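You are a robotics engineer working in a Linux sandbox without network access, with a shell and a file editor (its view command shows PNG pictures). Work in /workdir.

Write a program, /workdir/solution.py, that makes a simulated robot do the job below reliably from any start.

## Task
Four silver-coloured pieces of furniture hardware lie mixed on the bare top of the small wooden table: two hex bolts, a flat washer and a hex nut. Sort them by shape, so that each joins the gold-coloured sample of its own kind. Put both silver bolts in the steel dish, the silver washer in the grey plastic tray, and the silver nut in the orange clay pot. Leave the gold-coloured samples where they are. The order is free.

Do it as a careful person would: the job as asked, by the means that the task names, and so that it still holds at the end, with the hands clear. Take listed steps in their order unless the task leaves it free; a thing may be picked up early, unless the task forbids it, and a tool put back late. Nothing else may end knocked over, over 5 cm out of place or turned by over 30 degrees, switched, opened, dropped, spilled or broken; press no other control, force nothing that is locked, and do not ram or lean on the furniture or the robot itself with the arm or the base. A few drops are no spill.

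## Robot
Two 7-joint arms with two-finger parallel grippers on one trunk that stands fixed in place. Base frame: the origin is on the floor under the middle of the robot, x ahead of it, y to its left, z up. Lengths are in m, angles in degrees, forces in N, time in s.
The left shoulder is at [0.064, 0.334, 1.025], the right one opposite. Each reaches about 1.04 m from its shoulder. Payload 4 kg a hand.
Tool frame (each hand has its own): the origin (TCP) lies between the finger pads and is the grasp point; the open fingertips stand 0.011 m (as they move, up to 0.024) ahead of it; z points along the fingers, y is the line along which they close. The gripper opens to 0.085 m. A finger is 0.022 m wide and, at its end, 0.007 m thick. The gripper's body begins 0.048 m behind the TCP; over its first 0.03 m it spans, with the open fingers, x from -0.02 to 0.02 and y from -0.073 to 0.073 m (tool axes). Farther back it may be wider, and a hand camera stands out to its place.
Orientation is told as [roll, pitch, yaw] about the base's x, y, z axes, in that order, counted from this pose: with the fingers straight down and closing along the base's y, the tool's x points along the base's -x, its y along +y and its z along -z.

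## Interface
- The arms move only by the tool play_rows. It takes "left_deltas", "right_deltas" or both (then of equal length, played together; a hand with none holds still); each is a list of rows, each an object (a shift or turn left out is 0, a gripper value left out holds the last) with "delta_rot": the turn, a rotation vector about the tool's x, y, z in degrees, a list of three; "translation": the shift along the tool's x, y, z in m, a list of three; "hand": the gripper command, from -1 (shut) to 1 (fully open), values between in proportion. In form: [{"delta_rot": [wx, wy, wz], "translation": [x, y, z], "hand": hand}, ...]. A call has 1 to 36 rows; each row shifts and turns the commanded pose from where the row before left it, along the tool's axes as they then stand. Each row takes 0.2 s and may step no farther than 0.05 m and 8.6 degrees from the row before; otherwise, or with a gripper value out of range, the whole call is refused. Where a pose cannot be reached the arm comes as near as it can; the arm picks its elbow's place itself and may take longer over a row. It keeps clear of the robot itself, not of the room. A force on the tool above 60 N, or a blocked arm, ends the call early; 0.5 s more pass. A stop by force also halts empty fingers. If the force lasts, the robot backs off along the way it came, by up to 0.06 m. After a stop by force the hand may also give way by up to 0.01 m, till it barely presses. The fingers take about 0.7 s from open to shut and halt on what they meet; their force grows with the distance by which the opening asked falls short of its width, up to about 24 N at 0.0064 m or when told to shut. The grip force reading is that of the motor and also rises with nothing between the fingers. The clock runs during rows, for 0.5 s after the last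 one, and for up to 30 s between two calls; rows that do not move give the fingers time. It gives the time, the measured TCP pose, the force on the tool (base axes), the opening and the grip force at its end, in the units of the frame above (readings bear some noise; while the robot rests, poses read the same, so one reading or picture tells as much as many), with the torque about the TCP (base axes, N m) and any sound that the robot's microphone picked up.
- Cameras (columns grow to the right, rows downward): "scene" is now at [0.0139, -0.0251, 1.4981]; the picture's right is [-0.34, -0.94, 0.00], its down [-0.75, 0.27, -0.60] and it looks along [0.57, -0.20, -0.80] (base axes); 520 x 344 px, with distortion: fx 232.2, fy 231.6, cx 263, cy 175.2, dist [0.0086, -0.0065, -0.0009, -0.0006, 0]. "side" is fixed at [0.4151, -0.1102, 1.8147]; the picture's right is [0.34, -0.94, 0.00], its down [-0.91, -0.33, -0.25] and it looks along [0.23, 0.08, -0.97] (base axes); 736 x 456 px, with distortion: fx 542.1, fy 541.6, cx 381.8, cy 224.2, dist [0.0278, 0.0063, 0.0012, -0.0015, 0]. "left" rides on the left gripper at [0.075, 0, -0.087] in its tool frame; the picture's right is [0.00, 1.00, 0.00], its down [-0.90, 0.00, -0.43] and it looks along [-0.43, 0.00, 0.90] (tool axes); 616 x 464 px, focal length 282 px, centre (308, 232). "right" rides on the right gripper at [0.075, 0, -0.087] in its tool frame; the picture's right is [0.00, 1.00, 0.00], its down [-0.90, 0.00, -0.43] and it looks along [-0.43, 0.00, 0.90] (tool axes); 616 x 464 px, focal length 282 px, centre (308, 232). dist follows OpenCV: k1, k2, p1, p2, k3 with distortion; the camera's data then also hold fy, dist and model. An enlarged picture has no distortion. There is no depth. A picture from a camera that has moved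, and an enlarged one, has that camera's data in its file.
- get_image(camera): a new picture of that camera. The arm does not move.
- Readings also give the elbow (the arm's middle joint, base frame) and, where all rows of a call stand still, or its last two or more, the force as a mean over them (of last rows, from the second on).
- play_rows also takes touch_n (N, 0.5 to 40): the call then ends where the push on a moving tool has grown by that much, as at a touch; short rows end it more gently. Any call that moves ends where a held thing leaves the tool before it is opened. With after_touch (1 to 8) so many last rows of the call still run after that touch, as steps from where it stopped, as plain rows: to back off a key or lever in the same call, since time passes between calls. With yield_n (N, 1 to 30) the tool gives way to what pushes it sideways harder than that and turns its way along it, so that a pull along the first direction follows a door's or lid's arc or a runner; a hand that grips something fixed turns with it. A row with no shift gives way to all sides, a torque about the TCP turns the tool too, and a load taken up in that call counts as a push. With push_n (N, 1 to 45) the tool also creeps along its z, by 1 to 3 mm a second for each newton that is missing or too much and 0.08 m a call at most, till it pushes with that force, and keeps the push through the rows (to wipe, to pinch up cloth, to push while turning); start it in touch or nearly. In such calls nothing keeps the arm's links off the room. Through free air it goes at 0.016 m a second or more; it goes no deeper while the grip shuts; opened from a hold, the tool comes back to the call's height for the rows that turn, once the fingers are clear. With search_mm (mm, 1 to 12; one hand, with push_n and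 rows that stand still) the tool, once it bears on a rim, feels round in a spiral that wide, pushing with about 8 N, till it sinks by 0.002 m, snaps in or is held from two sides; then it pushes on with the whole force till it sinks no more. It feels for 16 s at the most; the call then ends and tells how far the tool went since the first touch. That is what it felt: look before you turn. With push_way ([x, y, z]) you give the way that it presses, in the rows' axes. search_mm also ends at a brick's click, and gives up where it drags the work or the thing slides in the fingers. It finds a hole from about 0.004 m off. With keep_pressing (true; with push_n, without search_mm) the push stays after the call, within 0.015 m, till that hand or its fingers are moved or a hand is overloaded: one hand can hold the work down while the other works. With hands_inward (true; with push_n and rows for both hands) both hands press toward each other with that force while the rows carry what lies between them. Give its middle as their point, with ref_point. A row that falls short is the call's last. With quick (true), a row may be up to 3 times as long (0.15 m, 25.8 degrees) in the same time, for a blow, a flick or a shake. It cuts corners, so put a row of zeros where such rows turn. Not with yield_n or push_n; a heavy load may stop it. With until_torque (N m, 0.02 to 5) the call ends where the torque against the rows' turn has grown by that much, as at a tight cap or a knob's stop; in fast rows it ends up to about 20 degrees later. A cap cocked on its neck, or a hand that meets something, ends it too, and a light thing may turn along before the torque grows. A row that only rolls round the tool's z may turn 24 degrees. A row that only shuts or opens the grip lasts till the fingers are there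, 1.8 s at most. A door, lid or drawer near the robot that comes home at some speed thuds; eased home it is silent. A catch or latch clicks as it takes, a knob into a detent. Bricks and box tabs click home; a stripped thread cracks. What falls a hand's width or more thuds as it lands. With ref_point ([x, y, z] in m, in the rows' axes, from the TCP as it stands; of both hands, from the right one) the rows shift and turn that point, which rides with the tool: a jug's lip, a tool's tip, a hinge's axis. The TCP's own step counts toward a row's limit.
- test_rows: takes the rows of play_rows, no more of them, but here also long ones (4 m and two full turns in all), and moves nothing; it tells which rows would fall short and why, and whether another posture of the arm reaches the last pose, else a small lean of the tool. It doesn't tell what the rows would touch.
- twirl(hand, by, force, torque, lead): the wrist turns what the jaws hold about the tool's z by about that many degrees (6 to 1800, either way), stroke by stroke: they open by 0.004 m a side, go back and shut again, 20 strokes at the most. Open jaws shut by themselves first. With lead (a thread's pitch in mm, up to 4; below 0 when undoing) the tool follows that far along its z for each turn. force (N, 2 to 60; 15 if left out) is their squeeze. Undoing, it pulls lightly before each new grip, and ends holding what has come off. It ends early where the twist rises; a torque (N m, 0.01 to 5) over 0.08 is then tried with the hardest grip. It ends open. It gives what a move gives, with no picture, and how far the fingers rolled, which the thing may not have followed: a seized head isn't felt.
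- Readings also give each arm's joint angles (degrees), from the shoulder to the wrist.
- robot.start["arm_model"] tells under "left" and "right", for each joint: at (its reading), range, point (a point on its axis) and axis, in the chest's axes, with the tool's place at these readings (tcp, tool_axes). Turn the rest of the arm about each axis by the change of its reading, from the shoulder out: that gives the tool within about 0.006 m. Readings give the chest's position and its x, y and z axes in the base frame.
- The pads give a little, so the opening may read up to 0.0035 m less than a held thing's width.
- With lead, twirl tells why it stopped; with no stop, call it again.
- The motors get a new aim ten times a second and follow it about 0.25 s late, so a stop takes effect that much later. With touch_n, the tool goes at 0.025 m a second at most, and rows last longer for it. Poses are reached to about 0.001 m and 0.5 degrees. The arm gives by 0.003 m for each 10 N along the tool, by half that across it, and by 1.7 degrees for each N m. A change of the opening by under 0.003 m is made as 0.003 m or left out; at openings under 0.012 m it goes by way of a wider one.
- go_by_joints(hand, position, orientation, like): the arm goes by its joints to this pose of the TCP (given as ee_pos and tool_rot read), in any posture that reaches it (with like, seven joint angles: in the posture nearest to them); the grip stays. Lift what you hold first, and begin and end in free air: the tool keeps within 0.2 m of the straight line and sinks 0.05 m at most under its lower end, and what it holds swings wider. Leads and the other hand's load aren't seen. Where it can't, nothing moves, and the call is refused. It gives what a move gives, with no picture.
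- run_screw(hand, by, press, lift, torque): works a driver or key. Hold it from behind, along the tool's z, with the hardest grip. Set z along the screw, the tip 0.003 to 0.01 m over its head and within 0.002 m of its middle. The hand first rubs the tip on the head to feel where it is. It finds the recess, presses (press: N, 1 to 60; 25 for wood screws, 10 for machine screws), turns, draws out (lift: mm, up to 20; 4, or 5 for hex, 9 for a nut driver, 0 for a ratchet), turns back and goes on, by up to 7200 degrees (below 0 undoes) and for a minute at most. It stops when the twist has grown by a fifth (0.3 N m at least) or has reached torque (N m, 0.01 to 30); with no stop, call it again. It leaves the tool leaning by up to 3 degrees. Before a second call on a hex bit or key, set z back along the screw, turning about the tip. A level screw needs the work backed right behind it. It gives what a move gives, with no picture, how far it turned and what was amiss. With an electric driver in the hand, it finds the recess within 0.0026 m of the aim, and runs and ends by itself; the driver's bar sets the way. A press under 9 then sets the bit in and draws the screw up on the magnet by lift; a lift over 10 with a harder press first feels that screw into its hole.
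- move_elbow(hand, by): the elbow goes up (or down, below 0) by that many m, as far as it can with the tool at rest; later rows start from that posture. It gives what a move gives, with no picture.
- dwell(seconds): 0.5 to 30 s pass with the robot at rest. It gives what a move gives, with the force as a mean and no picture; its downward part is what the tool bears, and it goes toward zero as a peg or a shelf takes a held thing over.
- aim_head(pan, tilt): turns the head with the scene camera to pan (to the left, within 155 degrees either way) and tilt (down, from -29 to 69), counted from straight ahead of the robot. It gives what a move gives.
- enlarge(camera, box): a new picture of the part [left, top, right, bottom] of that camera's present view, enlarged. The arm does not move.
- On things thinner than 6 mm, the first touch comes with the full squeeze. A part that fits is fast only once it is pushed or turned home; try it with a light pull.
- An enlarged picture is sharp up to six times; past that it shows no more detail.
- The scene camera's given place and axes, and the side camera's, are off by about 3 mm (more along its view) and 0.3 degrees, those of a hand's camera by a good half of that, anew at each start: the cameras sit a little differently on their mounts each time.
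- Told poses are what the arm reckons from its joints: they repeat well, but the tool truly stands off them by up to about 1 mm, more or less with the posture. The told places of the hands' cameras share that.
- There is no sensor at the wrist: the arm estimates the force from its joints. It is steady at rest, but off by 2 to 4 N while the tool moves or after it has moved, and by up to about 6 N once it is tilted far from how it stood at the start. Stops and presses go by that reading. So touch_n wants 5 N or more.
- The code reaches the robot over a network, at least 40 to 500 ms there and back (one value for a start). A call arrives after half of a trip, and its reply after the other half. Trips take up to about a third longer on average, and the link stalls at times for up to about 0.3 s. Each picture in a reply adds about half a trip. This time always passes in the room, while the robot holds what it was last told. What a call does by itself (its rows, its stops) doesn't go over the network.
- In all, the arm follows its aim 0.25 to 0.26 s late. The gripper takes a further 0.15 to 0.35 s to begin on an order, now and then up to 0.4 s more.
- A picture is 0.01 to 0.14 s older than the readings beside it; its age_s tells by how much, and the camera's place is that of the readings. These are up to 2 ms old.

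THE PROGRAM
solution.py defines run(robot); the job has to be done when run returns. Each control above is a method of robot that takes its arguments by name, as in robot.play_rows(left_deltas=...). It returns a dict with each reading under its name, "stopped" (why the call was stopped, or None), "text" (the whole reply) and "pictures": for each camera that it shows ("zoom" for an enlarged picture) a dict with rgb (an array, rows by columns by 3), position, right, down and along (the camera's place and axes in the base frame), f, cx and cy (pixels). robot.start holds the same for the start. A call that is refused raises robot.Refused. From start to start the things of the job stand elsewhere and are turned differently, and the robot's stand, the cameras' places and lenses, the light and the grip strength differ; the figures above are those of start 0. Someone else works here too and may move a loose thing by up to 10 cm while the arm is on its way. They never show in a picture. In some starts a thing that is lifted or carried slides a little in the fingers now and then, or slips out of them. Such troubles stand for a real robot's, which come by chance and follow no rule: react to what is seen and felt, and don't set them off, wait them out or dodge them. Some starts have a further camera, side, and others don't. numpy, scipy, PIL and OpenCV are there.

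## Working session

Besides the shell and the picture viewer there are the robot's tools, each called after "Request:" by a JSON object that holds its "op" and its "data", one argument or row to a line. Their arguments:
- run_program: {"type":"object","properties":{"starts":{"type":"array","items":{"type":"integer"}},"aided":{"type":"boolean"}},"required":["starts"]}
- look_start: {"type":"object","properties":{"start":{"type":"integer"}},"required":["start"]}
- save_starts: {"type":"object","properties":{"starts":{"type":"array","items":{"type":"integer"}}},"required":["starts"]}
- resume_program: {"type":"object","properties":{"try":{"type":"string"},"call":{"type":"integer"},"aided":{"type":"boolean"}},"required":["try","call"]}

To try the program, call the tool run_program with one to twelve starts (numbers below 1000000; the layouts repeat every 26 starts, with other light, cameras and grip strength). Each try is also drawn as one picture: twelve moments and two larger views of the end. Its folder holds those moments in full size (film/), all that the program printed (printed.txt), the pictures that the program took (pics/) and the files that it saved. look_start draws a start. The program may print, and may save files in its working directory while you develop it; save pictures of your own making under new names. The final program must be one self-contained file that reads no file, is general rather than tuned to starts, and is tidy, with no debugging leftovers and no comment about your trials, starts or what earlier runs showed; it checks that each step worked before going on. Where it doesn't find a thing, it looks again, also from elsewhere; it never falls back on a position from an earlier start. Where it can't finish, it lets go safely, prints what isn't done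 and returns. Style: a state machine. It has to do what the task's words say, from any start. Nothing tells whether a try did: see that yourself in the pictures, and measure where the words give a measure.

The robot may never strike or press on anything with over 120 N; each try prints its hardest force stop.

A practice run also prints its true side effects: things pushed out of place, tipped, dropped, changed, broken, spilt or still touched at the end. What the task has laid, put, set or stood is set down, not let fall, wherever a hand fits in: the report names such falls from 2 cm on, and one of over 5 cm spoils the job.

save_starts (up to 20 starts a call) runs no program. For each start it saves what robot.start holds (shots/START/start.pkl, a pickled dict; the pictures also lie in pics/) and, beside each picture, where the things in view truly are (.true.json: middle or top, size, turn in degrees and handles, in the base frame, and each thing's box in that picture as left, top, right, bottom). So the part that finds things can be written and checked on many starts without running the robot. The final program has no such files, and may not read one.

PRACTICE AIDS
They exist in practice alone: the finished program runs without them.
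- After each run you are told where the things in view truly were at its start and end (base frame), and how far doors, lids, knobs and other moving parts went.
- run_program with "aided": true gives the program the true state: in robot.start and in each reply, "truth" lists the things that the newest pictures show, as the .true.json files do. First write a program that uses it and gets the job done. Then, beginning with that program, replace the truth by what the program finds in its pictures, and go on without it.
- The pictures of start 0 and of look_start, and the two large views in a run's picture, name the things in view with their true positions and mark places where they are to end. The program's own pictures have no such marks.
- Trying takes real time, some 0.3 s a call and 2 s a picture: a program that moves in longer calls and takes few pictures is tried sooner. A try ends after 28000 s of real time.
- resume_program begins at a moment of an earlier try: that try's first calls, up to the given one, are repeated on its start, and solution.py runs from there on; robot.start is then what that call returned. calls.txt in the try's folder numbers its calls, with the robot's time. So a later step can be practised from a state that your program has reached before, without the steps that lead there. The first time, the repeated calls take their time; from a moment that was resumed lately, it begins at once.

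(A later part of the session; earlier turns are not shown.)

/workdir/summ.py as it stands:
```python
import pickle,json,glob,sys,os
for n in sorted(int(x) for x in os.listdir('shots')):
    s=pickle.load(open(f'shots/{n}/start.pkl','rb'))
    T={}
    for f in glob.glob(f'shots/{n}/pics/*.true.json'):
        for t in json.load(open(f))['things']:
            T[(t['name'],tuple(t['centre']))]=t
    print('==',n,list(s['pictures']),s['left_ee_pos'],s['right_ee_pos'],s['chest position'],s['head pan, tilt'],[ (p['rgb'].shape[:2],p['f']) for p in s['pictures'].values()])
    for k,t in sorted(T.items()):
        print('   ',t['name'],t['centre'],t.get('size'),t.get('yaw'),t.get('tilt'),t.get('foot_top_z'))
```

```bash
cd /workdir; python3 summ.py | sed -n '/== 20/,$p' | cut -c1-170; cat > mont.py <<'E'
import pickle,sys,cv2,numpy as np
cam=sys.argv[1]; ns=[int(x) for x in sys.argv[4:]]; cols=int(sys.argv[3])
ims=[]
for n in ns:
    s=pickle.load(open(f'shots/{n}/start.pkl','rb'))
    if cam not in s['pictures']: continue
    im=s['pictures'][cam]['rgb'][:,:,::-1].copy()
    cv2.putText(im,str(n),(5,25),0,0.9,(0,255,255),2); ims.append(im)
while len(ims)%cols: ims.append(ims[0]*0)
cv2.imwrite(sys.argv[2],np.vstack([np.hstack(ims[i:i+cols]) for i in range(0,len(ims),cols)]))
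E
mkdir -p v; python3 mont.py side v/m1.png 3 1 2 3 4 5 6 7 8 9 10 11 12; python3 mont.py side v/m2.png 3 13 14 15 16 17 18 19 20 21 22 23 24
```

```text
== 20 ['scene', 'right', 'left', 'side'] [0.4274, 0.1689, 1.1091] [0.4274, -0.1706, 1.125] [-0.0001, 0.0001, 1.0246] [-15.9, 38.5] [((344, 520), 259.4), ((464, 616), 282.
    clay pot [0.683, 0.11, 0.839] [0.086, 0.086, 0.078] -90.0 0 [0.8, 0.878]
    flat washer [0.594, 0.127, 0.801] [0.04, 0.038, 0.003] 133.0 0 [0.8, 0.803]
    hex bolt [0.568, -0.158, 0.808] [0.051, 0.018, 0.017] 155.0 0 [0.8, 0.817]
    hex bolt [0.647, 0.195, 0.81] [0.042, 0.022, 0.02] -122.0 0 [0.8, 0.82]
    hex bolt [0.683, -0.03, 0.814] [0.051, 0.022, 0.02] -90.0 0 [0.804, 0.824]
    hex nut [0.576, -0.036, 0.806] [0.028, 0.024, 0.013] -92.0 0 [0.8, 0.813]
    hex nut [0.683, 0.11, 0.811] [0.028, 0.024, 0.013] -90.0 0 [0.805, 0.818]
    mini paint tray [0.713, -0.24, 0.817] [0.124, 0.188, 0.034] -90.0 0 [0.8, 0.834]
    steel parts dish [0.683, -0.03, 0.816] [0.11, 0.107, 0.031] -90.0 0 [0.8, 0.831]
== 21 ['scene', 'right', 'left', 'side'] [0.3581, 0.2879, 1.19] [0.371, -0.0584, 1.1417] [-0.0001, 0.0001, 1.0247] [21.1, 54.9] [((344, 520), 251.4), ((464, 616), 282.4),
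    clay pot [0.53, 0.327, 0.839] [0.086, 0.086, 0.078] -90.0 0 [0.8, 0.878]
    flat washer [0.285, -0.002, 0.801] [0.04, 0.038, 0.003] 23.0 0 [0.8, 0.803]
    flat washer [0.6, -0.023, 0.804] [0.04, 0.038, 0.003] -90.0 0 [0.803, 0.806]
    gas alarm test key [0.712, 0.17, 1.23] None None None None
    hex bolt [0.29, 0.25, 0.808] [0.051, 0.018, 0.017] -37.0 0 [0.8, 0.817]
    hex bolt [0.356, 0.246, 0.81] [0.042, 0.022, 0.02] 143.0 0 [0.8, 0.82]
    hex bolt [0.53, 0.187, 0.814] [0.051, 0.022, 0.02] -90.0 0 [0.804, 0.824]
    hex nut [0.381, -0.07, 0.806] [0.028, 0.024, 0.013] -118.0 0 [0.8, 0.813]
    hex nut [0.53, 0.327, 0.811] [0.028, 0.024, 0.013] -90.0 0 [0.805, 0.818]
    mini paint tray [0.56, -0.023, 0.817] [0.124, 0.188, 0.034] -90.0 0 [0.8, 0.834]
    steel parts dish [0.53, 0.187, 0.816] [0.11, 0.107, 0.031] -90.0 0 [0.8, 0.831]
== 22 ['scene', 'right', 'left', 'side'] [0.3596, 0.1107, 1.1598] [0.4143, -0.2003, 1.1425] [0.0001, -0.0001, 1.0247] [-17.1, 42.7] [((344, 520), 250.8), ((464, 616), 282
    clay pot [0.78, 0.044, 0.839] [0.086, 0.086, 0.078] -90.0 0 [0.8, 0.878]
    flat washer [0.565, 0.128, 0.801] [0.04, 0.038, 0.003] 160.0 0 [0.8, 0.803]
    furnace service switch [0.262, 0.315, 0.865] None None None None
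    hex bolt [0.562, -0.007, 0.81] [0.042, 0.022, 0.02] -169.0 0 [0.8, 0.82]
    hex bolt [0.576, -0.346, 0.808] [0.051, 0.018, 0.017] -29.0 0 [0.8, 0.817]
    hex nut [0.611, -0.111, 0.806] [0.028, 0.024, 0.013] -41.0 0 [0.8, 0.813]
    mini paint tray [0.81, -0.306, 0.817] [0.124, 0.188, 0.034] -90.0 0 [0.8, 0.834]
    steel parts dish [0.78, -0.096, 0.816] [0.11, 0.107, 0.031] -90.0 0 [0.8, 0.831]
== 23 ['scene', 'right', 'left', 'side'] [0.3601, 0.108, 1.1823] [0.334, -0.1725, 1.1886] [-0.0001, -0.0, 1.0248] [-12.8, 56.3] [((344, 520), 222.6), ((464, 616), 282.4),
    clay pot [0.78, 0.145, 0.839] [0.086, 0.086, 0.078] -90.0 0 [0.8, 0.878]
    flat washer [0.661, -0.222, 0.801] [0.04, 0.038, 0.003] 24.0 0 [0.8, 0.803]
    furnace service switch [0.262, 0.315, 0.865] None None None None
    hex bolt [0.538, -0.046, 0.81] [0.042, 0.022, 0.02] 144.0 0 [0.8, 0.82]
    hex bolt [0.669, -0.072, 0.808] [0.051, 0.018, 0.017] 153.0 0 [0.8, 0.817]
    hex nut [0.805, -0.329, 0.806] [0.028, 0.024, 0.013] 105.0 0 [0.8, 0.813]
    mini paint tray [0.81, -0.205, 0.817] [0.124, 0.188, 0.034] -90.0 0 [0.8, 0.834]
    steel parts dish [0.78, 0.005, 0.816] [0.11, 0.107, 0.031] -90.0 0 [0.8, 0.831]
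== 24 ['scene', 'right', 'left', 'side'] [0.3723, 0.0557, 1.1833] [0.3655, -0.2796, 1.1755] [-0.0002, 0.0001, 1.0248] [-24.1, 43.8] [((344, 520), 216.9), ((464, 616), 282
    clay pot [0.836, 0.11, 0.839] [0.086, 0.086, 0.078] -90.0 0 [0.8, 0.878]
    flat washer [0.783, -0.124, 0.801] [0.04, 0.038, 0.003] -178.0 0 [0.8, 0.803]
    furnace service switch [0.262, 0.315, 0.865] None None None None
    hex bolt [0.546, -0.075, 0.81] [0.042, 0.022, 0.02] -64.0 0 [0.8, 0.82]
    hex bolt [0.595, -0.342, 0.808] [0.051, 0.018, 0.017] -38.0 0 [0.8, 0.817]
    hex nut [0.656, -0.167, 0.806] [0.028, 0.024, 0.013] -12.0 0 [0.8, 0.813]
    mini paint tray [0.866, -0.24, 0.817] [0.124, 0.188, 0.034] -90.0 0 [0.8, 0.834]
    steel parts dish [0.836, -0.03, 0.816] [0.11, 0.107, 0.031] -90.0 0 [0.8, 0.831]
== 25 ['scene', 'right', 'left', 'side'] [0.4447, 0.1174, 1.0972] [0.3228, -0.1935, 1.191] [-0.0001, 0.0002, 1.0246] [-20.5, 50.3] [((344, 520), 237.3), ((464, 616), 282.
    clay pot [0.688, 0.11, 0.839] [0.086, 0.086, 0.078] -90.0 0 [0.8, 0.878]
    flat washer [0.548, -0.114, 0.801] [0.04, 0.038, 0.003] -118.0 0 [0.8, 0.803]
    furnace mode dial [0.3, 0.46, 0.86] None None None None
    furnace service switch [0.262, 0.315, 0.865] None None None None
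    hex bolt [0.566, -0.28, 0.808] [0.051, 0.018, 0.017] -171.0 0 [0.8, 0.817]
    hex bolt [0.569, 0.12, 0.81] [0.042, 0.022, 0.02] 49.0 0 [0.8, 0.82]
    hex bolt [0.688, -0.03, 0.814] [0.051, 0.022, 0.02] -90.0 0 [0.804, 0.824]
    hex nut [0.569, -0.222, 0.806] [0.028, 0.024, 0.013] 47.0 0 [0.8, 0.813]
    hex nut [0.688, 0.11, 0.811] [0.028, 0.024, 0.013] -90.0 0 [0.805, 0.818]
    mini paint tray [0.718, -0.24, 0.817] [0.124, 0.188, 0.034] -90.0 0 [0.8, 0.834]
    steel parts dish [0.688, -0.03, 0.816] [0.11, 0.107, 0.031] -90.0 0 [0.8, 0.831]
== 26 ['scene', 'right', 'left', 'side'] [0.4517, 0.0859, 1.1215] [0.4253, -0.3384, 1.1077] [-0.0001, -0.0001, 1.0248] [-14.9, 54.4] [((344, 520), 263.7), ((464, 616), 28
    clay pot [0.747, 0.11, 0.839] [0.086, 0.086, 0.078] -90.0 0 [0.8, 0.878]
    flat washer [0.562, -0.003, 0.801] [0.04, 0.038, 0.003] 48.0 0 [0.8, 0.803]
    furnace service switch [0.262, 0.315, 0.865] None None None None
    hex bolt [0.605, -0.347, 0.808] [0.051, 0.018, 0.017] 51.0 0 [0.8, 0.817]
    hex bolt [0.61, -0.102, 0.81] [0.042, 0.022, 0.02] -129.0 0 [0.8, 0.82]
    hex bolt [0.747, -0.03, 0.814] [0.051, 0.022, 0.02] -90.0 0 [0.804, 0.824]
    hex nut [0.634, -0.235, 0.806] [0.028, 0.024, 0.013] 110.0 0 [0.8, 0.813]
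    hex nut [0.747, 0.11, 0.811] [0.028, 0.024, 0.013] -90.0 0 [0.805, 0.818]
    mini paint tray [0.777, -0.24, 0.817] [0.124, 0.188, 0.034] -90.0 0 [0.8, 0.834]
    steel parts dish [0.747, -0.03, 0.816] [0.11, 0.107, 0.031] -90.0 0 [0.8, 0.831]
== 27 ['scene', 'right', 'left', 'side'] [0.452, 0.0842, 1.102] [0.3651, -0.2801, 1.1731] [-0.0001, -0.0001, 1.0248] [-5.6, 38.6] [((344, 520), 224.3), ((464, 616), 282.4
    clay pot [0.78, 0.083, 0.839] [0.086, 0.086, 0.078] -90.0 0 [0.8, 0.878]
    flat washer [0.666, -0.28, 0.801] [0.04, 0.038, 0.003] -5.0 0 [0.8, 0.803]
    furnace service switch [0.262, 0.315, 0.865] None None None None
    hex bolt [0.53, 0.044, 0.81] [0.042, 0.022, 0.02] -107.0 0 [0.8, 0.82]
    hex bolt [0.764, -0.36, 0.808] [0.051, 0.018, 0.017] 179.0 0 [0.8, 0.817]
    hex nut [0.651, -0.111, 0.806] [0.028, 0.024, 0.013] 46.0 0 [0.8, 0.813]
    hex nut [0.78, 0.083, 0.811] [0.028, 0.024, 0.013] -90.0 0 [0.805, 0.818]
    mini paint tray [0.81, -0.267, 0.817] [0.124, 0.188, 0.034] -90.0 0 [0.8, 0.834]
    steel parts dish [0.78, -0.057, 0.816] [0.11, 0.107, 0.031] -90.0 0 [0.8, 0.831]
== 28 ['scene', 'right', 'left', 'side'] [0.3661, 0.0865, 1.1627] [0.4673, -0.3731, 1.0937] [0.0002, -0.0001, 1.0247] [-9.2, 35.3] [((344, 520), 236.9), ((464, 616), 282.
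    clay pot [0.78, 0.015, 0.839] [0.086, 0.086, 0.078] -90.0 0 [0.8, 0.878]
    flat washer [0.588, -0.233, 0.801] [0.04, 0.038, 0.003] 159.0 0 [0.8, 0.803]
    furnace mode dial [0.3, 0.41, 0.86] None None None None
    furnace service switch [0.262, 0.265, 0.865] None None None None
    hex bolt [0.53, -0.364, 0.808] [0.051, 0.018, 0.017] 12.0 0 [0.8, 0.817]
    hex bolt [0.666, 0.018, 0.81] [0.042, 0.022, 0.02] 31.0 0 [0.8, 0.82]
    hex nut [0.72, -0.242, 0.806] [0.028, 0.024, 0.013] -165.0 0 [0.8, 0.813]
    mini paint tray [0.81, -0.335, 0.817] [0.124, 0.188, 0.034] -90.0 0 [0.8, 0.834]
    steel parts dish [0.78, -0.125, 0.816] [0.11, 0.107, 0.031] -90.0 0 [0.8, 0.831]
== 29 ['scene', 'right', 'left', 'side'] [0.4349, 0.1483, 1.1445] [0.3839, -0.2527, 1.1516] [-0.0, -0.0, 1.0249] [-11.8, 42.6] [((344, 520), 249.4), ((464, 616), 282.4), 
    clay pot [0.83, 0.08, 0.839] [0.086, 0.086, 0.078] -90.0 0 [0.8, 0.878]
    flat washer [0.806, -0.155, 0.801] [0.04, 0.038, 0.003] 40.0 0 [0.8, 0.803]
    furnace mode dial [0.35, 0.46, 0.86] None None None None
    furnace service switch [0.312, 0.315, 0.865] None None None None
    hex bolt [0.641, -0.235, 0.808] [0.051, 0.018, 0.017] 91.0 0 [0.8, 0.817]
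    hex bolt [0.703, 0.003, 0.81] [0.042, 0.022, 0.02] -177.0 0 [0.8, 0.82]
    hex nut [0.634, -0.108, 0.806] [0.028, 0.024, 0.013] 149.0 0 [0.8, 0.813]
    mini paint tray [0.86, -0.27, 0.817] [0.124, 0.188, 0.034] -90.0 0 [0.8, 0.834]
    steel parts dish [0.83, -0.06, 0.816] [0.11, 0.107, 0.031] -90.0 0 [0.8, 0.831]
== 30 ['scene', 'right', 'left', 'side'] [0.4256, 0.1738, 1.1465] [0.4084, -0.2115, 1.1193] [-0.0, 0.0001, 1.0247] [2.7, 44.9] [((344, 520), 245.1), ((464, 616), 282.4), 
    clay pot [0.685, 0.11, 0.839] [0.086, 0.086, 0.078] -90.0 0 [0.8, 0.878]
    flat washer [0.587, -0.12, 0.801] [0.04, 0.038, 0.003] -81.0 0 [0.8, 0.803]
    furnace mode dial [0.3, 0.46, 0.86] None None None None
    furnace service switch [0.262, 0.315, 0.865] None None None None
    hex bolt [0.524, -0.036, 0.808] [0.051, 0.018, 0.017] -14.0 0 [0.8, 0.817]
    hex bolt [0.587, 0.179, 0.81] [0.042, 0.022, 0.02] -68.0 0 [0.8, 0.82]
    hex nut [0.522, -0.326, 0.806] [0.028, 0.024, 0.013] 54.0 0 [0.8, 0.813]
    hex nut [0.685, 0.11, 0.811] [0.028, 0.024, 0.013] -90.0 0 [0.805, 0.818]
    mini paint tray [0.715, -0.24, 0.817] [0.124, 0.188, 0.034] -90.0 0 [0.8, 0.834]
    steel parts dish [0.685, -0.03, 0.816] [0.11, 0.107, 0.031] -90.0 0 [0.8, 0.831]
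== 31 ['scene', 'right', 'left', 'side'] [0.3596, 0.1091, 1.1781] [0.3922, -0.2399, 1.1399] [0.0001, -0.0, 1.025] [14.3, 40.7] [((344, 520), 204.0), ((464, 616), 282.4), 
    clay pot [0.86, 0.11, 0.839] [0.086, 0.086, 0.078] -90.0 0 [0.8, 0.878]
    flat washer [0.652, -0.241, 0.801] [0.04, 0.038, 0.003] 120.0 0 [0.8, 0.803]
    furnace service switch [0.262, 0.315, 0.865] None None None None
    hex bolt [0.656, -0.171, 0.808] [0.051, 0.018, 0.017] 124.0 0 [0.8, 0.817]
    hex bolt [0.663, 0.074, 0.81] [0.042, 0.022, 0.02] -130.0 0 [0.8, 0.82]
    hex nut [0.566, -0.157, 0.806] [0.028, 0.024, 0.013] -4.0 0 [0.8, 0.813]
    mini paint tray [0.89, -0.24, 0.817] [0.124, 0.188, 0.034] -90.0 0 [0.8, 0.834]
    steel parts dish [0.86, -0.03, 0.816] [0.11, 0.107, 0.031] -90.0 0 [0.8, 0.831]
== 32 ['scene', 'right', 'left', 'side'] [0.4289, 0.1665, 1.0927] [0.3924, -0.2395, 1.1139] [0.0001, -0.0, 1.0247] [12.3, 36.3] [((344, 520), 212.7), ((464, 616), 282.4),
    clay pot [0.717, 0.11, 0.839] [0.086, 0.086, 0.078] -90.0 0 [0.8, 0.878]
    flat washer [0.672, -0.13, 0.801] [0.04, 0.038, 0.003] -153.0 0 [0.8, 0.803]
    furnace mode dial [0.3, 0.46, 0.86] None None None None
    furnace service switch [0.262, 0.315, 0.865] None None None None
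    hex bolt [0.549, 0.121, 0.81] [0.042, 0.022, 0.02] -132.0 0 [0.8, 0.82]
    hex bolt [0.623, 0.045, 0.808] [0.051, 0.018, 0.017] 178.0 0 [0.8, 0.817]
    hex bolt [0.717, -0.03, 0.814] [0.051, 0.022, 0.02] -90.0 0 [0.804, 0.824]
    hex nut [0.596, -0.24, 0.806] [0.028, 0.024, 0.013] 5.0 0 [0.8, 0.813]
    hex nut [0.717, 0.11, 0.811] [0.028, 0.024, 0.013] -90.0 0 [0.805, 0.818]
    mini paint tray [0.747, -0.24, 0.817] [0.124, 0.188, 0.034] -90.0 0 [0.8, 0.834]
    steel parts dish [0.717, -0.03, 0.816] [0.11, 0.107, 0.031] -90.0 0 [0.8, 0.831]
== 33 ['scene', 'right', 'left', 'side'] [0.4437, 0.1224, 1.0924] [0.3904, -0.2434, 1.1648] [0.0001, 0.0001, 1.0248] [-10.9, 56.0] [((344, 520), 213.9), ((464, 616), 282.
    clay pot [0.749, 0.06, 0.839] [0.086, 0.086, 0.078] -90.0 0 [0.8, 0.878]
    flat washer [0.569, -0.157, 0.801] [0.04, 0.038, 0.003] 99.0 0 [0.8, 0.803]
    furnace mode dial [0.3, 0.41, 0.86] None None None None
    furnace service switch [0.262, 0.265, 0.865] None None None None
    hex bolt [0.548, 0.052, 0.808] [0.051, 0.018, 0.017] -135.0 0 [0.8, 0.817]
    hex bolt [0.646, 0.044, 0.81] [0.042, 0.022, 0.02] 8.0 0 [0.8, 0.82]
    hex nut [0.684, -0.191, 0.806] [0.028, 0.024, 0.013] -129.0 0 [0.8, 0.813]
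    hex nut [0.749, 0.06, 0.811] [0.028, 0.024, 0.013] -90.0 0 [0.805, 0.818]
    mini paint tray [0.779, -0.29, 0.817] [0.124, 0.188, 0.034] -90.0 0 [0.8, 0.834]
    steel parts dish [0.749, -0.08, 0.816] [0.11, 0.107, 0.031] -90.0 0 [0.8, 0.831]
== 34 ['scene', 'right', 'left', 'side'] [0.3617, 0.1024, 1.1737] [0.4569, -0.2944, 1.109] [0.0, 0.0, 1.0248] [-0.8, 48.8] [((344, 520), 265.9), ((464, 616), 282.4), ((46
    clay pot [0.702, 0.11, 0.839] [0.086, 0.086, 0.078] -90.0 0 [0.8, 0.878]
    flat washer [0.603, 0.028, 0.801] [0.04, 0.038, 0.003] -159.0 0 [0.8, 0.803]
    flat washer [0.772, -0.24, 0.804] [0.04, 0.038, 0.003] -90.0 0 [0.803, 0.806]
    furnace service switch [0.262, 0.315, 0.865] None None None None
    hex bolt [0.519, -0.118, 0.808] [0.051, 0.018, 0.017] -84.0 0 [0.8, 0.817]
    hex bolt [0.618, 0.115, 0.81] [0.042, 0.022, 0.02] -163.0 0 [0.8, 0.82]
    hex nut [0.549, -0.212, 0.806] [0.028, 0.024, 0.013] -127.0 0 [0.8, 0.813]
    mini paint tray [0.732, -0.24, 0.817] [0.124, 0.188, 0.034] -90.0 0 [0.8, 0.834]
    steel parts dish [0.702, -0.03, 0.816] [0.11, 0.107, 0.031] -90.0 0 [0.8, 0.831]
== 35 ['scene', 'right', 'left', 'side'] [0.372, 0.0555, 1.1793] [0.4101, -0.2074, 1.1716] [0.0, 0.0001, 1.025] [-4.3, 42.4] [((344, 520), 220.0), ((464, 616), 282.4), ((
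    clay pot [0.676, 0.11, 0.839] [0.086, 0.086, 0.078] -90.0 0 [0.8, 0.878]
    flat washer [0.533, -0.051, 0.801] [0.04, 0.038, 0.003] 38.0 0 [0.8, 0.803]
    furnace service switch [0.262, 0.315, 0.865] None None None None
    hex bolt [0.516, -0.294, 0.808] [0.051, 0.018, 0.017] 105.0 0 [0.8, 0.817]
    hex bolt [0.569, 0.18, 0.81] [0.042, 0.022, 0.02] -164.0 0 [0.8, 0.82]
    hex nut [0.659, -0.344, 0.806] [0.028, 0.024, 0.013] -128.0 0 [0.8, 0.813]
    mini paint tray [0.706, -0.24, 0.817] [0.124, 0.188, 0.034] -90.0 0 [0.8, 0.834]
    steel parts dish [0.676, -0.03, 0.816] [0.11, 0.107, 0.031] -90.0 0 [0.8, 0.831]
== 36 ['scene', 'right', 'left', 'side'] [0.342, 0.1568, 1.199] [0.3501, -0.1383, 1.1938] [-0.0001, -0.0001, 1.0249] [-16.3, 43.0] [((344, 520), 219.6), ((464, 616), 282.
    clay pot [0.78, 0.153, 0.839] [0.086, 0.086, 0.078] -90.0 0 [0.8, 0.878]
    flat washer [0.675, 0.009, 0.801] [0.04, 0.038, 0.003] 18.0 0 [0.8, 0.803]
    furnace service switch [0.262, 0.315, 0.865] None None None None
    hex bolt [0.558, 0.007, 0.808] [0.051, 0.018, 0.017] -143.0 0 [0.8, 0.817]
    hex bolt [0.682, 0.144, 0.81] [0.042, 0.022, 0.02] 2.0 0 [0.8, 0.82]
    hex nut [0.757, -0.329, 0.806] [0.028, 0.024, 0.013] -73.0 0 [0.8, 0.813]
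    mini paint tray [0.81, -0.197, 0.817] [0.124, 0.188, 0.034] -90.0 0 [0.8, 0.834]
    steel parts dish [0.78, 0.013, 0.816] [0.11, 0.107, 0.031] -90.0 0 [0.8, 0.831]
== 37 ['scene', 'right', 'left', 'side'] [0.3646, 0.0923, 1.14] [0.383, -0.2554, 1.1282] [-0.0001, -0.0, 1.025] [-6.5, 54.3] [((344, 520), 226.9), ((464, 616), 282.4), ((
    clay pot [0.698, 0.06, 0.839] [0.086, 0.086, 0.078] -90.0 0 [0.8, 0.878]
    flat washer [0.564, -0.097, 0.801] [0.04, 0.038, 0.003] -110.0 0 [0.8, 0.803]
    furnace mode dial [0.3, 0.41, 0.86] None None None None
    furnace service switch [0.262, 0.265, 0.865] None None None None
    hex bolt [0.558, -0.399, 0.808] [0.051, 0.018, 0.017] -140.0 0 [0.8, 0.817]
    hex bolt [0.57, 0.093, 0.81] [0.042, 0.022, 0.02] 176.0 0 [0.8, 0.82]
    hex nut [0.565, -0.275, 0.806] [0.028, 0.024, 0.013] -50.0 0 [0.8, 0.813]
    mini paint tray [0.728, -0.29, 0.817] [0.124, 0.188, 0.034] -90.0 0 [0.8, 0.834]
    steel parts dish [0.698, -0.08, 0.816] [0.11, 0.107, 0.031] -90.0 0 [0.8, 0.831]
== 38 ['scene', 'right', 'left', 'side'] [0.3252, 0.4352, 1.199] [0.3754, 0.0016, 1.0946] [0.0, -0.0, 1.0248] [11.9, 51.4] [((344, 520), 248.3), ((464, 616), 282.4), ((46
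    clay pot [0.611, 0.41, 0.839] [0.086, 0.086, 0.078] -90.0 0 [0.8, 0.878]
    flat washer [0.369, 0.229, 0.801] [0.04, 0.038, 0.003] -24.0 0 [0.8, 0.803]
    flat washer [0.681, 0.06, 0.804] [0.04, 0.038, 0.003] -90.0 0 [0.803, 0.806]
    hex bolt [0.35, 0.147, 0.808] [0.051, 0.018, 0.017] 118.0 0 [0.8, 0.817]
    hex bolt [0.401, 0.367, 0.81] [0.042, 0.022, 0.02] 178.0 0 [0.8, 0.82]
    hex nut [0.468, 0.293, 0.806] [0.028, 0.024, 0.013] 2.0 0 [0.8, 0.813]
    mini paint tray [0.641, 0.06, 0.817] [0.124, 0.188, 0.034] -90.0 0 [0.8, 0.834]
    steel parts dish [0.611, 0.27, 0.816] [0.11, 0.107, 0.031] -90.0 0 [0.8, 0.831]
== 39 ['scene', 'right', 'left', 'side'] [0.3548, 0.1234, 1.1656] [0.3892, -0.2459, 1.1757] [-0.0001, -0.0, 1.025] [-4.8, 34.3] [((344, 520), 210.2), ((464, 616), 282.4),
    clay pot [0.773, 0.11, 0.839] [0.086, 0.086, 0.078] -90.0 0 [0.8, 0.878]
    flat washer [0.68, 0.145, 0.801] [0.04, 0.038, 0.003] 37.0 0 [0.8, 0.803]
    furnace service switch [0.362, 0.315, 0.865] None None None None
    hex bolt [0.632, -0.18, 0.808] [0.051, 0.018, 0.017] 60.0 0 [0.8, 0.817]
    hex bolt [0.672, 0.067, 0.81] [0.042, 0.022, 0.02] -132.0 0 [0.8, 0.82]
    hex nut [0.621, -0.269, 0.806] [0.028, 0.024, 0.013] 24.0 0 [0.8, 0.813]
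    mini paint tray [0.803, -0.24, 0.817] [0.124, 0.188, 0.034] -90.0 0 [0.8, 0.834]
    steel parts dish [0.773, -0.03, 0.816] [0.11, 0.107, 0.031] -90.0 0 [0.8, 0.831]
```

View /workdir/v/m1.png

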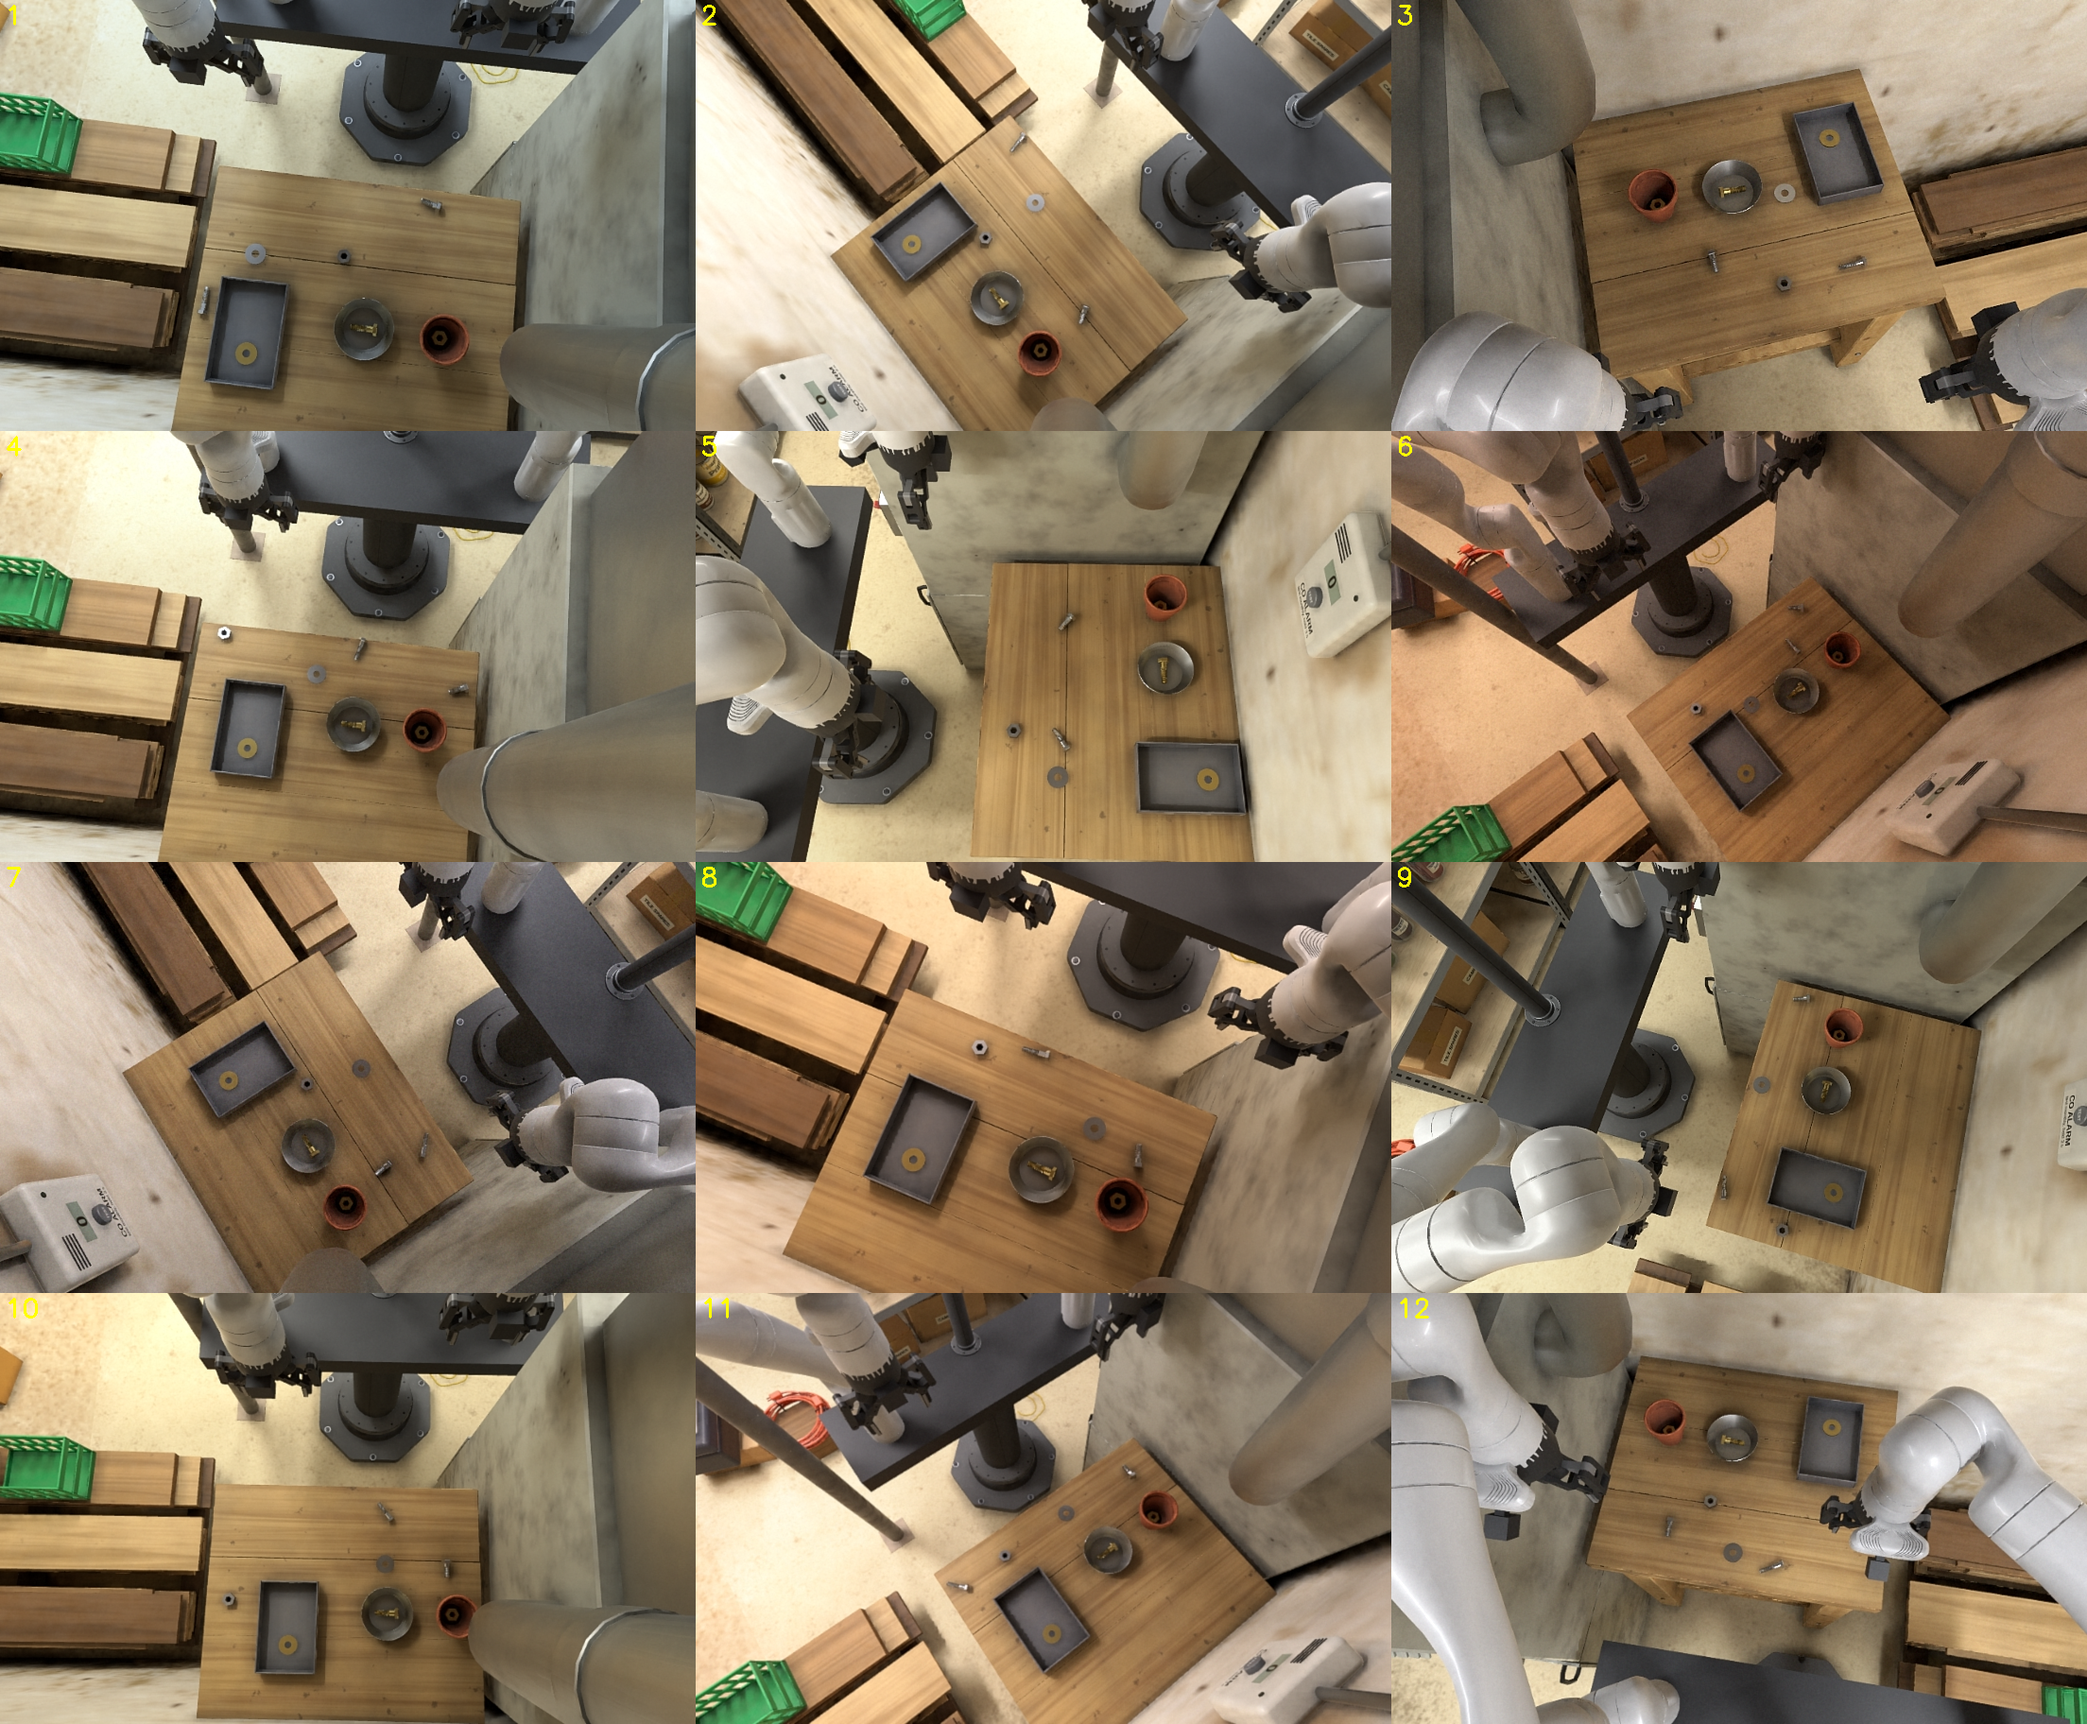

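View /workdir/v/m2.png

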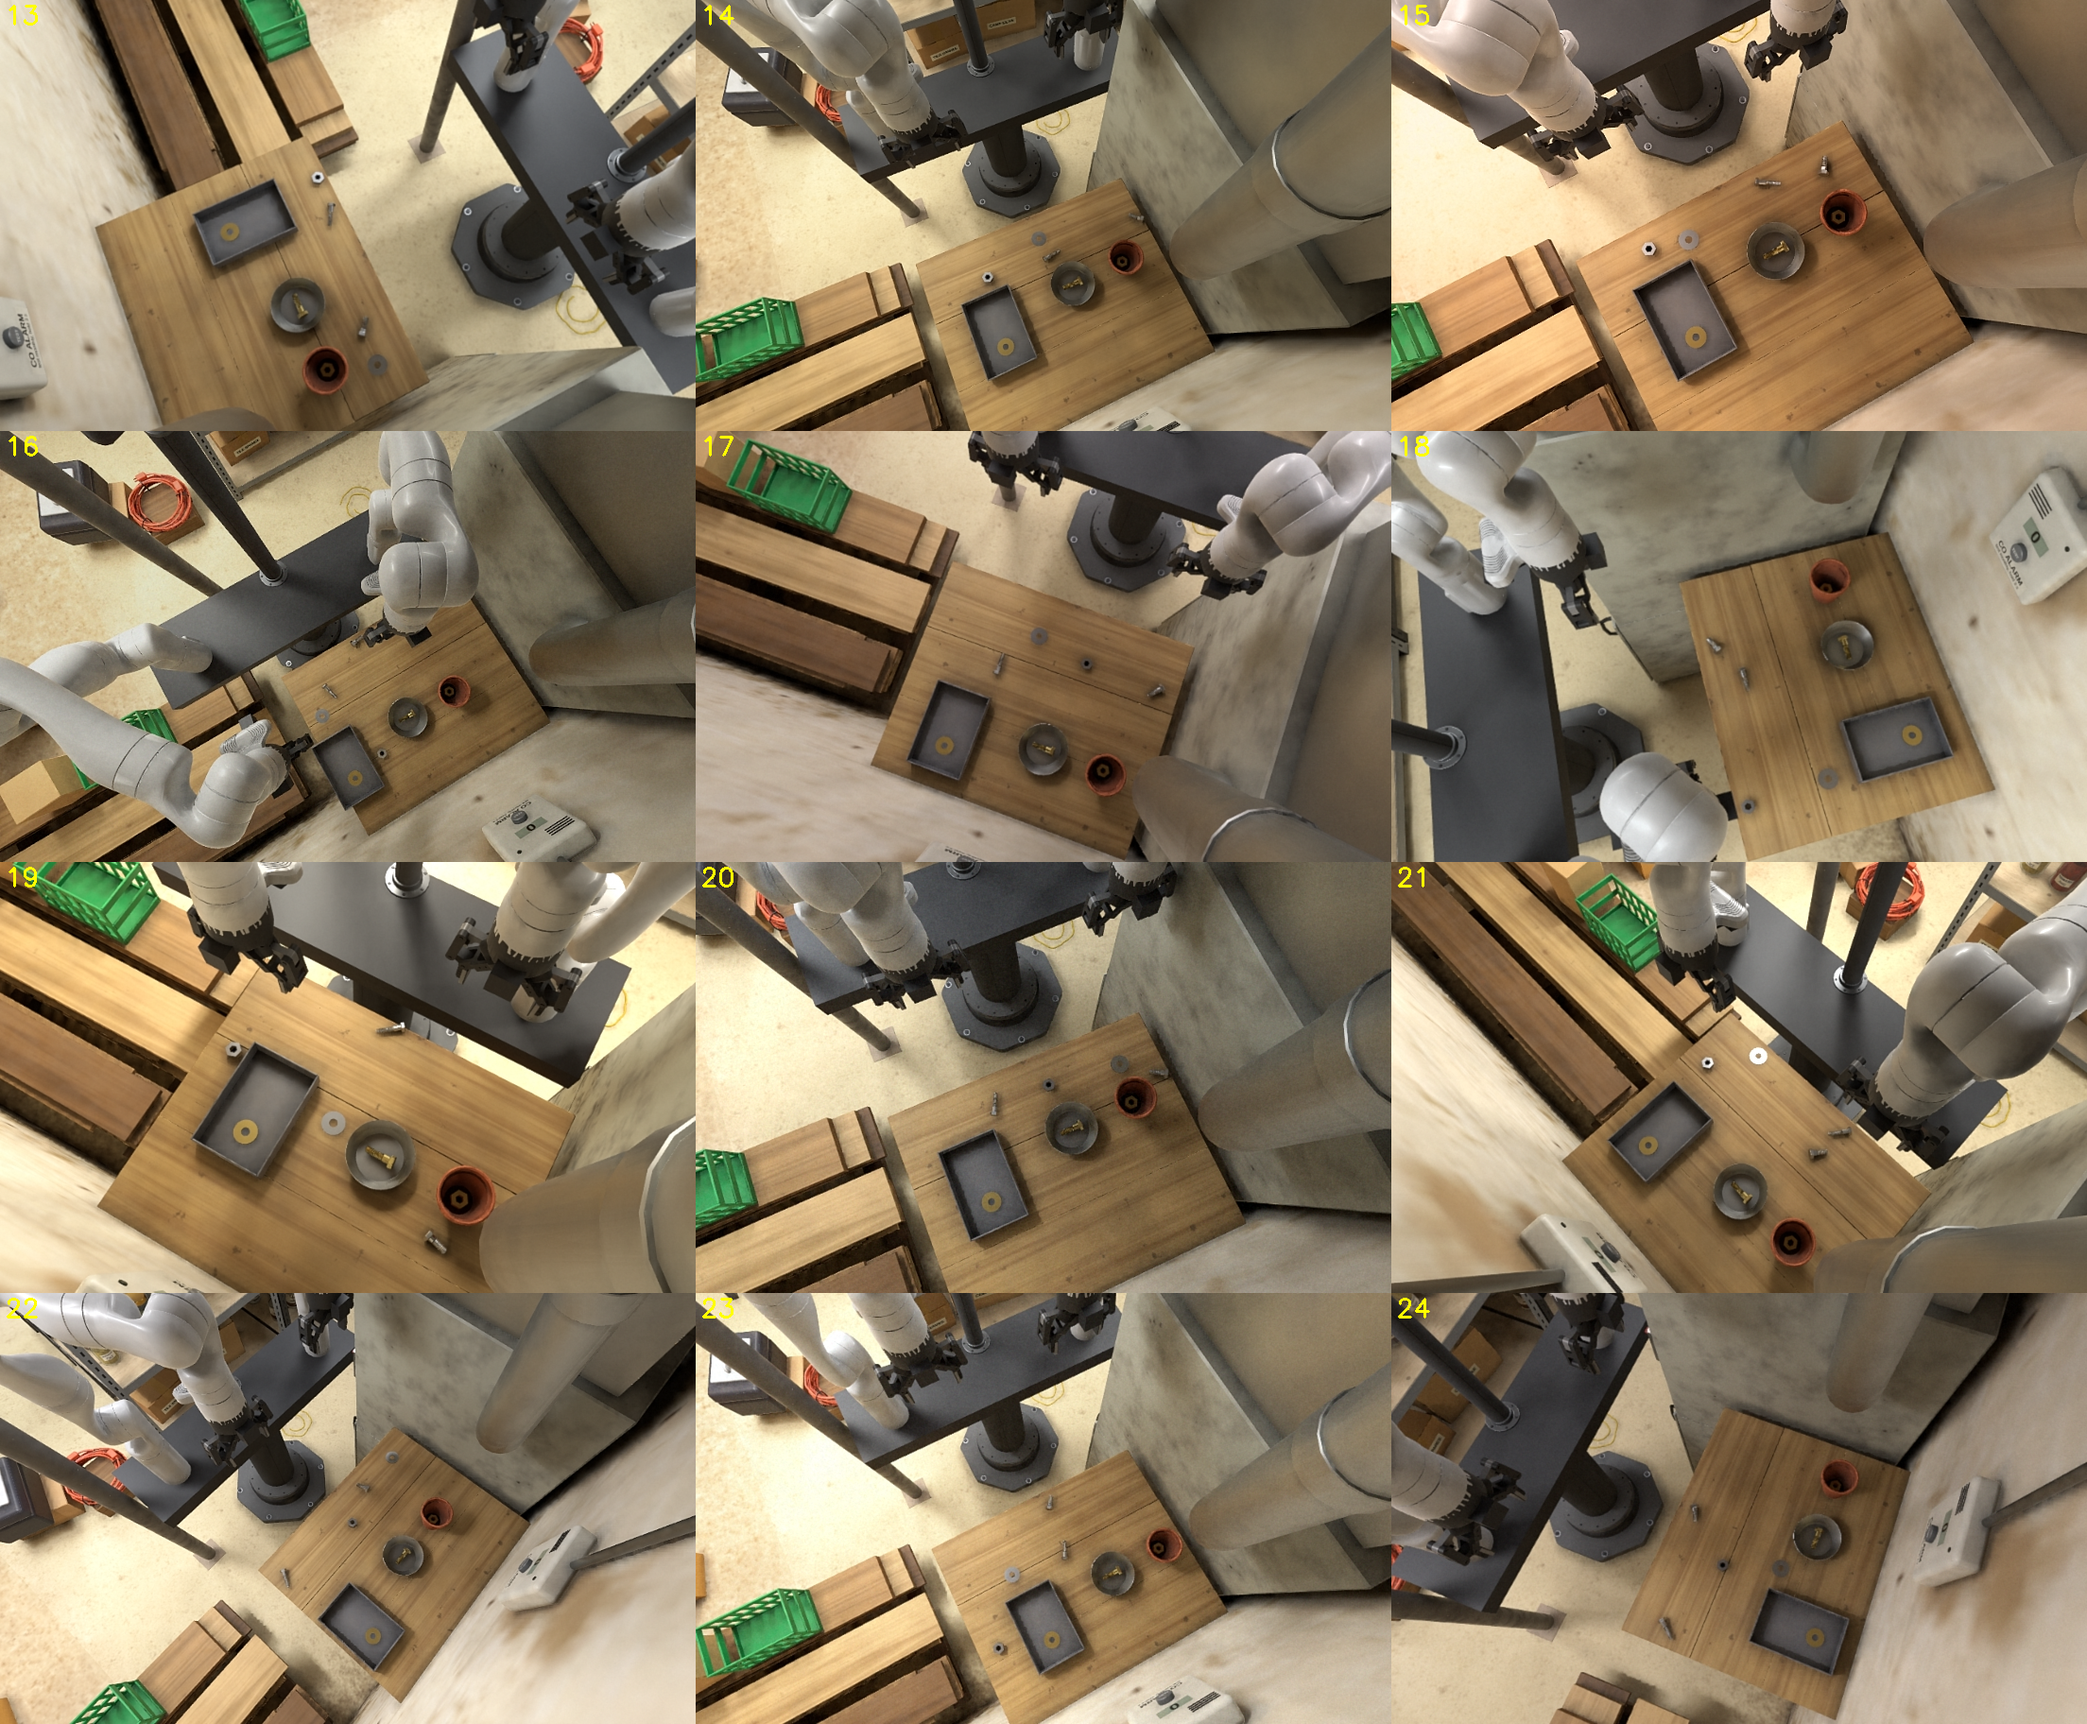

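```bash
cd /workdir; cat > lib.py <<'E'
import pickle,json,glob,cv2,numpy as np
def load(n): return pickle.load(open(f'/workdir/shots/{n}/start.pkl','rb'))
def truth(n):
    T={}
    for f in glob.glob(f'/workdir/shots/{n}/pics/*.true.json'):
        for t in json.load(open(f))['things']: T[(t['name'],tuple(t['centre']))]=t
    return list(T.values())
def proj(p,X):
    d=np.asarray(X,float)-np.array(p['position'])
    z=d@np.array(p['along']); x=d@np.array(p['right'])/z; y=d@np.array(p['down'])/z
    if p.get('dist') is not None:
        k1,k2,p1,p2,k3=p['dist']; r=x*x+y*y; s=1+k1*r+k2*r*r+k3*r**3
        x,y=x*s+2*p1*x*y+p2*(r+2*x*x),y*s+p1*(r+2*y*y)+2*p2*x*y
    return np.stack([p['f']*x+p['cx'],p.get('fy',p['f'])*y+p['cy']],-1)
def ray(p,uv):
    K=np.array([[p['f'],0,p['cx']],[0,p.get('fy',p['f']),p['cy']],[0,0,1]])
    q=cv2.undistortPoints(np.array(uv,float).reshape(-1,1,2),K,np.array(p.get('dist',np.zeros(5)),float))[0,0]
    d=q[0]*np.array(p['right'])+q[1]*np.array(p['down'])+np.array(p['along']); return d/np.linalg.norm(d)
def tri(obs):
    A=np.zeros((3,3));b=np.zeros(3)
    for p,uv in obs:
        d=ray(p,uv);M=np.eye(3)-np.outer(d,d);A+=M;b+=M@np.array(p['position'])
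    X=np.linalg.solve(A,b); return X,[np.round(proj(p,X)-uv,1) for p,uv in obs]
def ortho(p,x0,x1,y0,y1,res,z=0.8):
    xs=np.arange(x1,x0,-res);ys=np.arange(y1,y0,-res)
    X=np.stack([*np.meshgrid(xs,ys,indexing='ij'),np.full((len(xs),len(ys)),z)],-1)
    uv=proj(p,X).astype(np.float32)
    return cv2.remap(p['rgb'],uv[...,0],uv[...,1],cv2.INTER_LINEAR)
def grid(ims,cols):
    ims=list(ims)
    while len(ims)%cols: ims.append(ims[0]*0)
    return np.vstack([np.hstack(ims[i:i+cols]) for i in range(0,len(ims),cols)])
E
python3 mont.py scene v/m3.png 3 3 4 13 12 19 31
python3 - <<'E'
from lib import *
ims=[]
for n in [0,5,2,3,12,21]:
    p=load(n)['pictures']['side']
    im=ortho(p,0.15,1.2,-0.5,0.65,0.002)[:,:,::-1].copy()
    for x in np.arange(0.2,1.2,0.1):
        r=int(round((1.2-x)/.002)); cv2.line(im,(0,r),(12,r),(0,255,255)); cv2.putText(im,f'{x:.1f}',(14,r+4),0,.4,(0,255,255))
        for y in np.arange(-.4,.65,.1): cv2.circle(im,(int(round((.65-y)/.002)),r),1,(255,0,0),-1)
    for y in np.arange(-.4,.65,.1):
        c=int(round((.65-y)/.002)); cv2.putText(im,f'{y:.1f}',(c-10,12),0,.4,(0,255,255))
    ims.append(im)
cv2.imwrite('v/o.png',grid(ims,3))
E
```

```text
(no output)
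```

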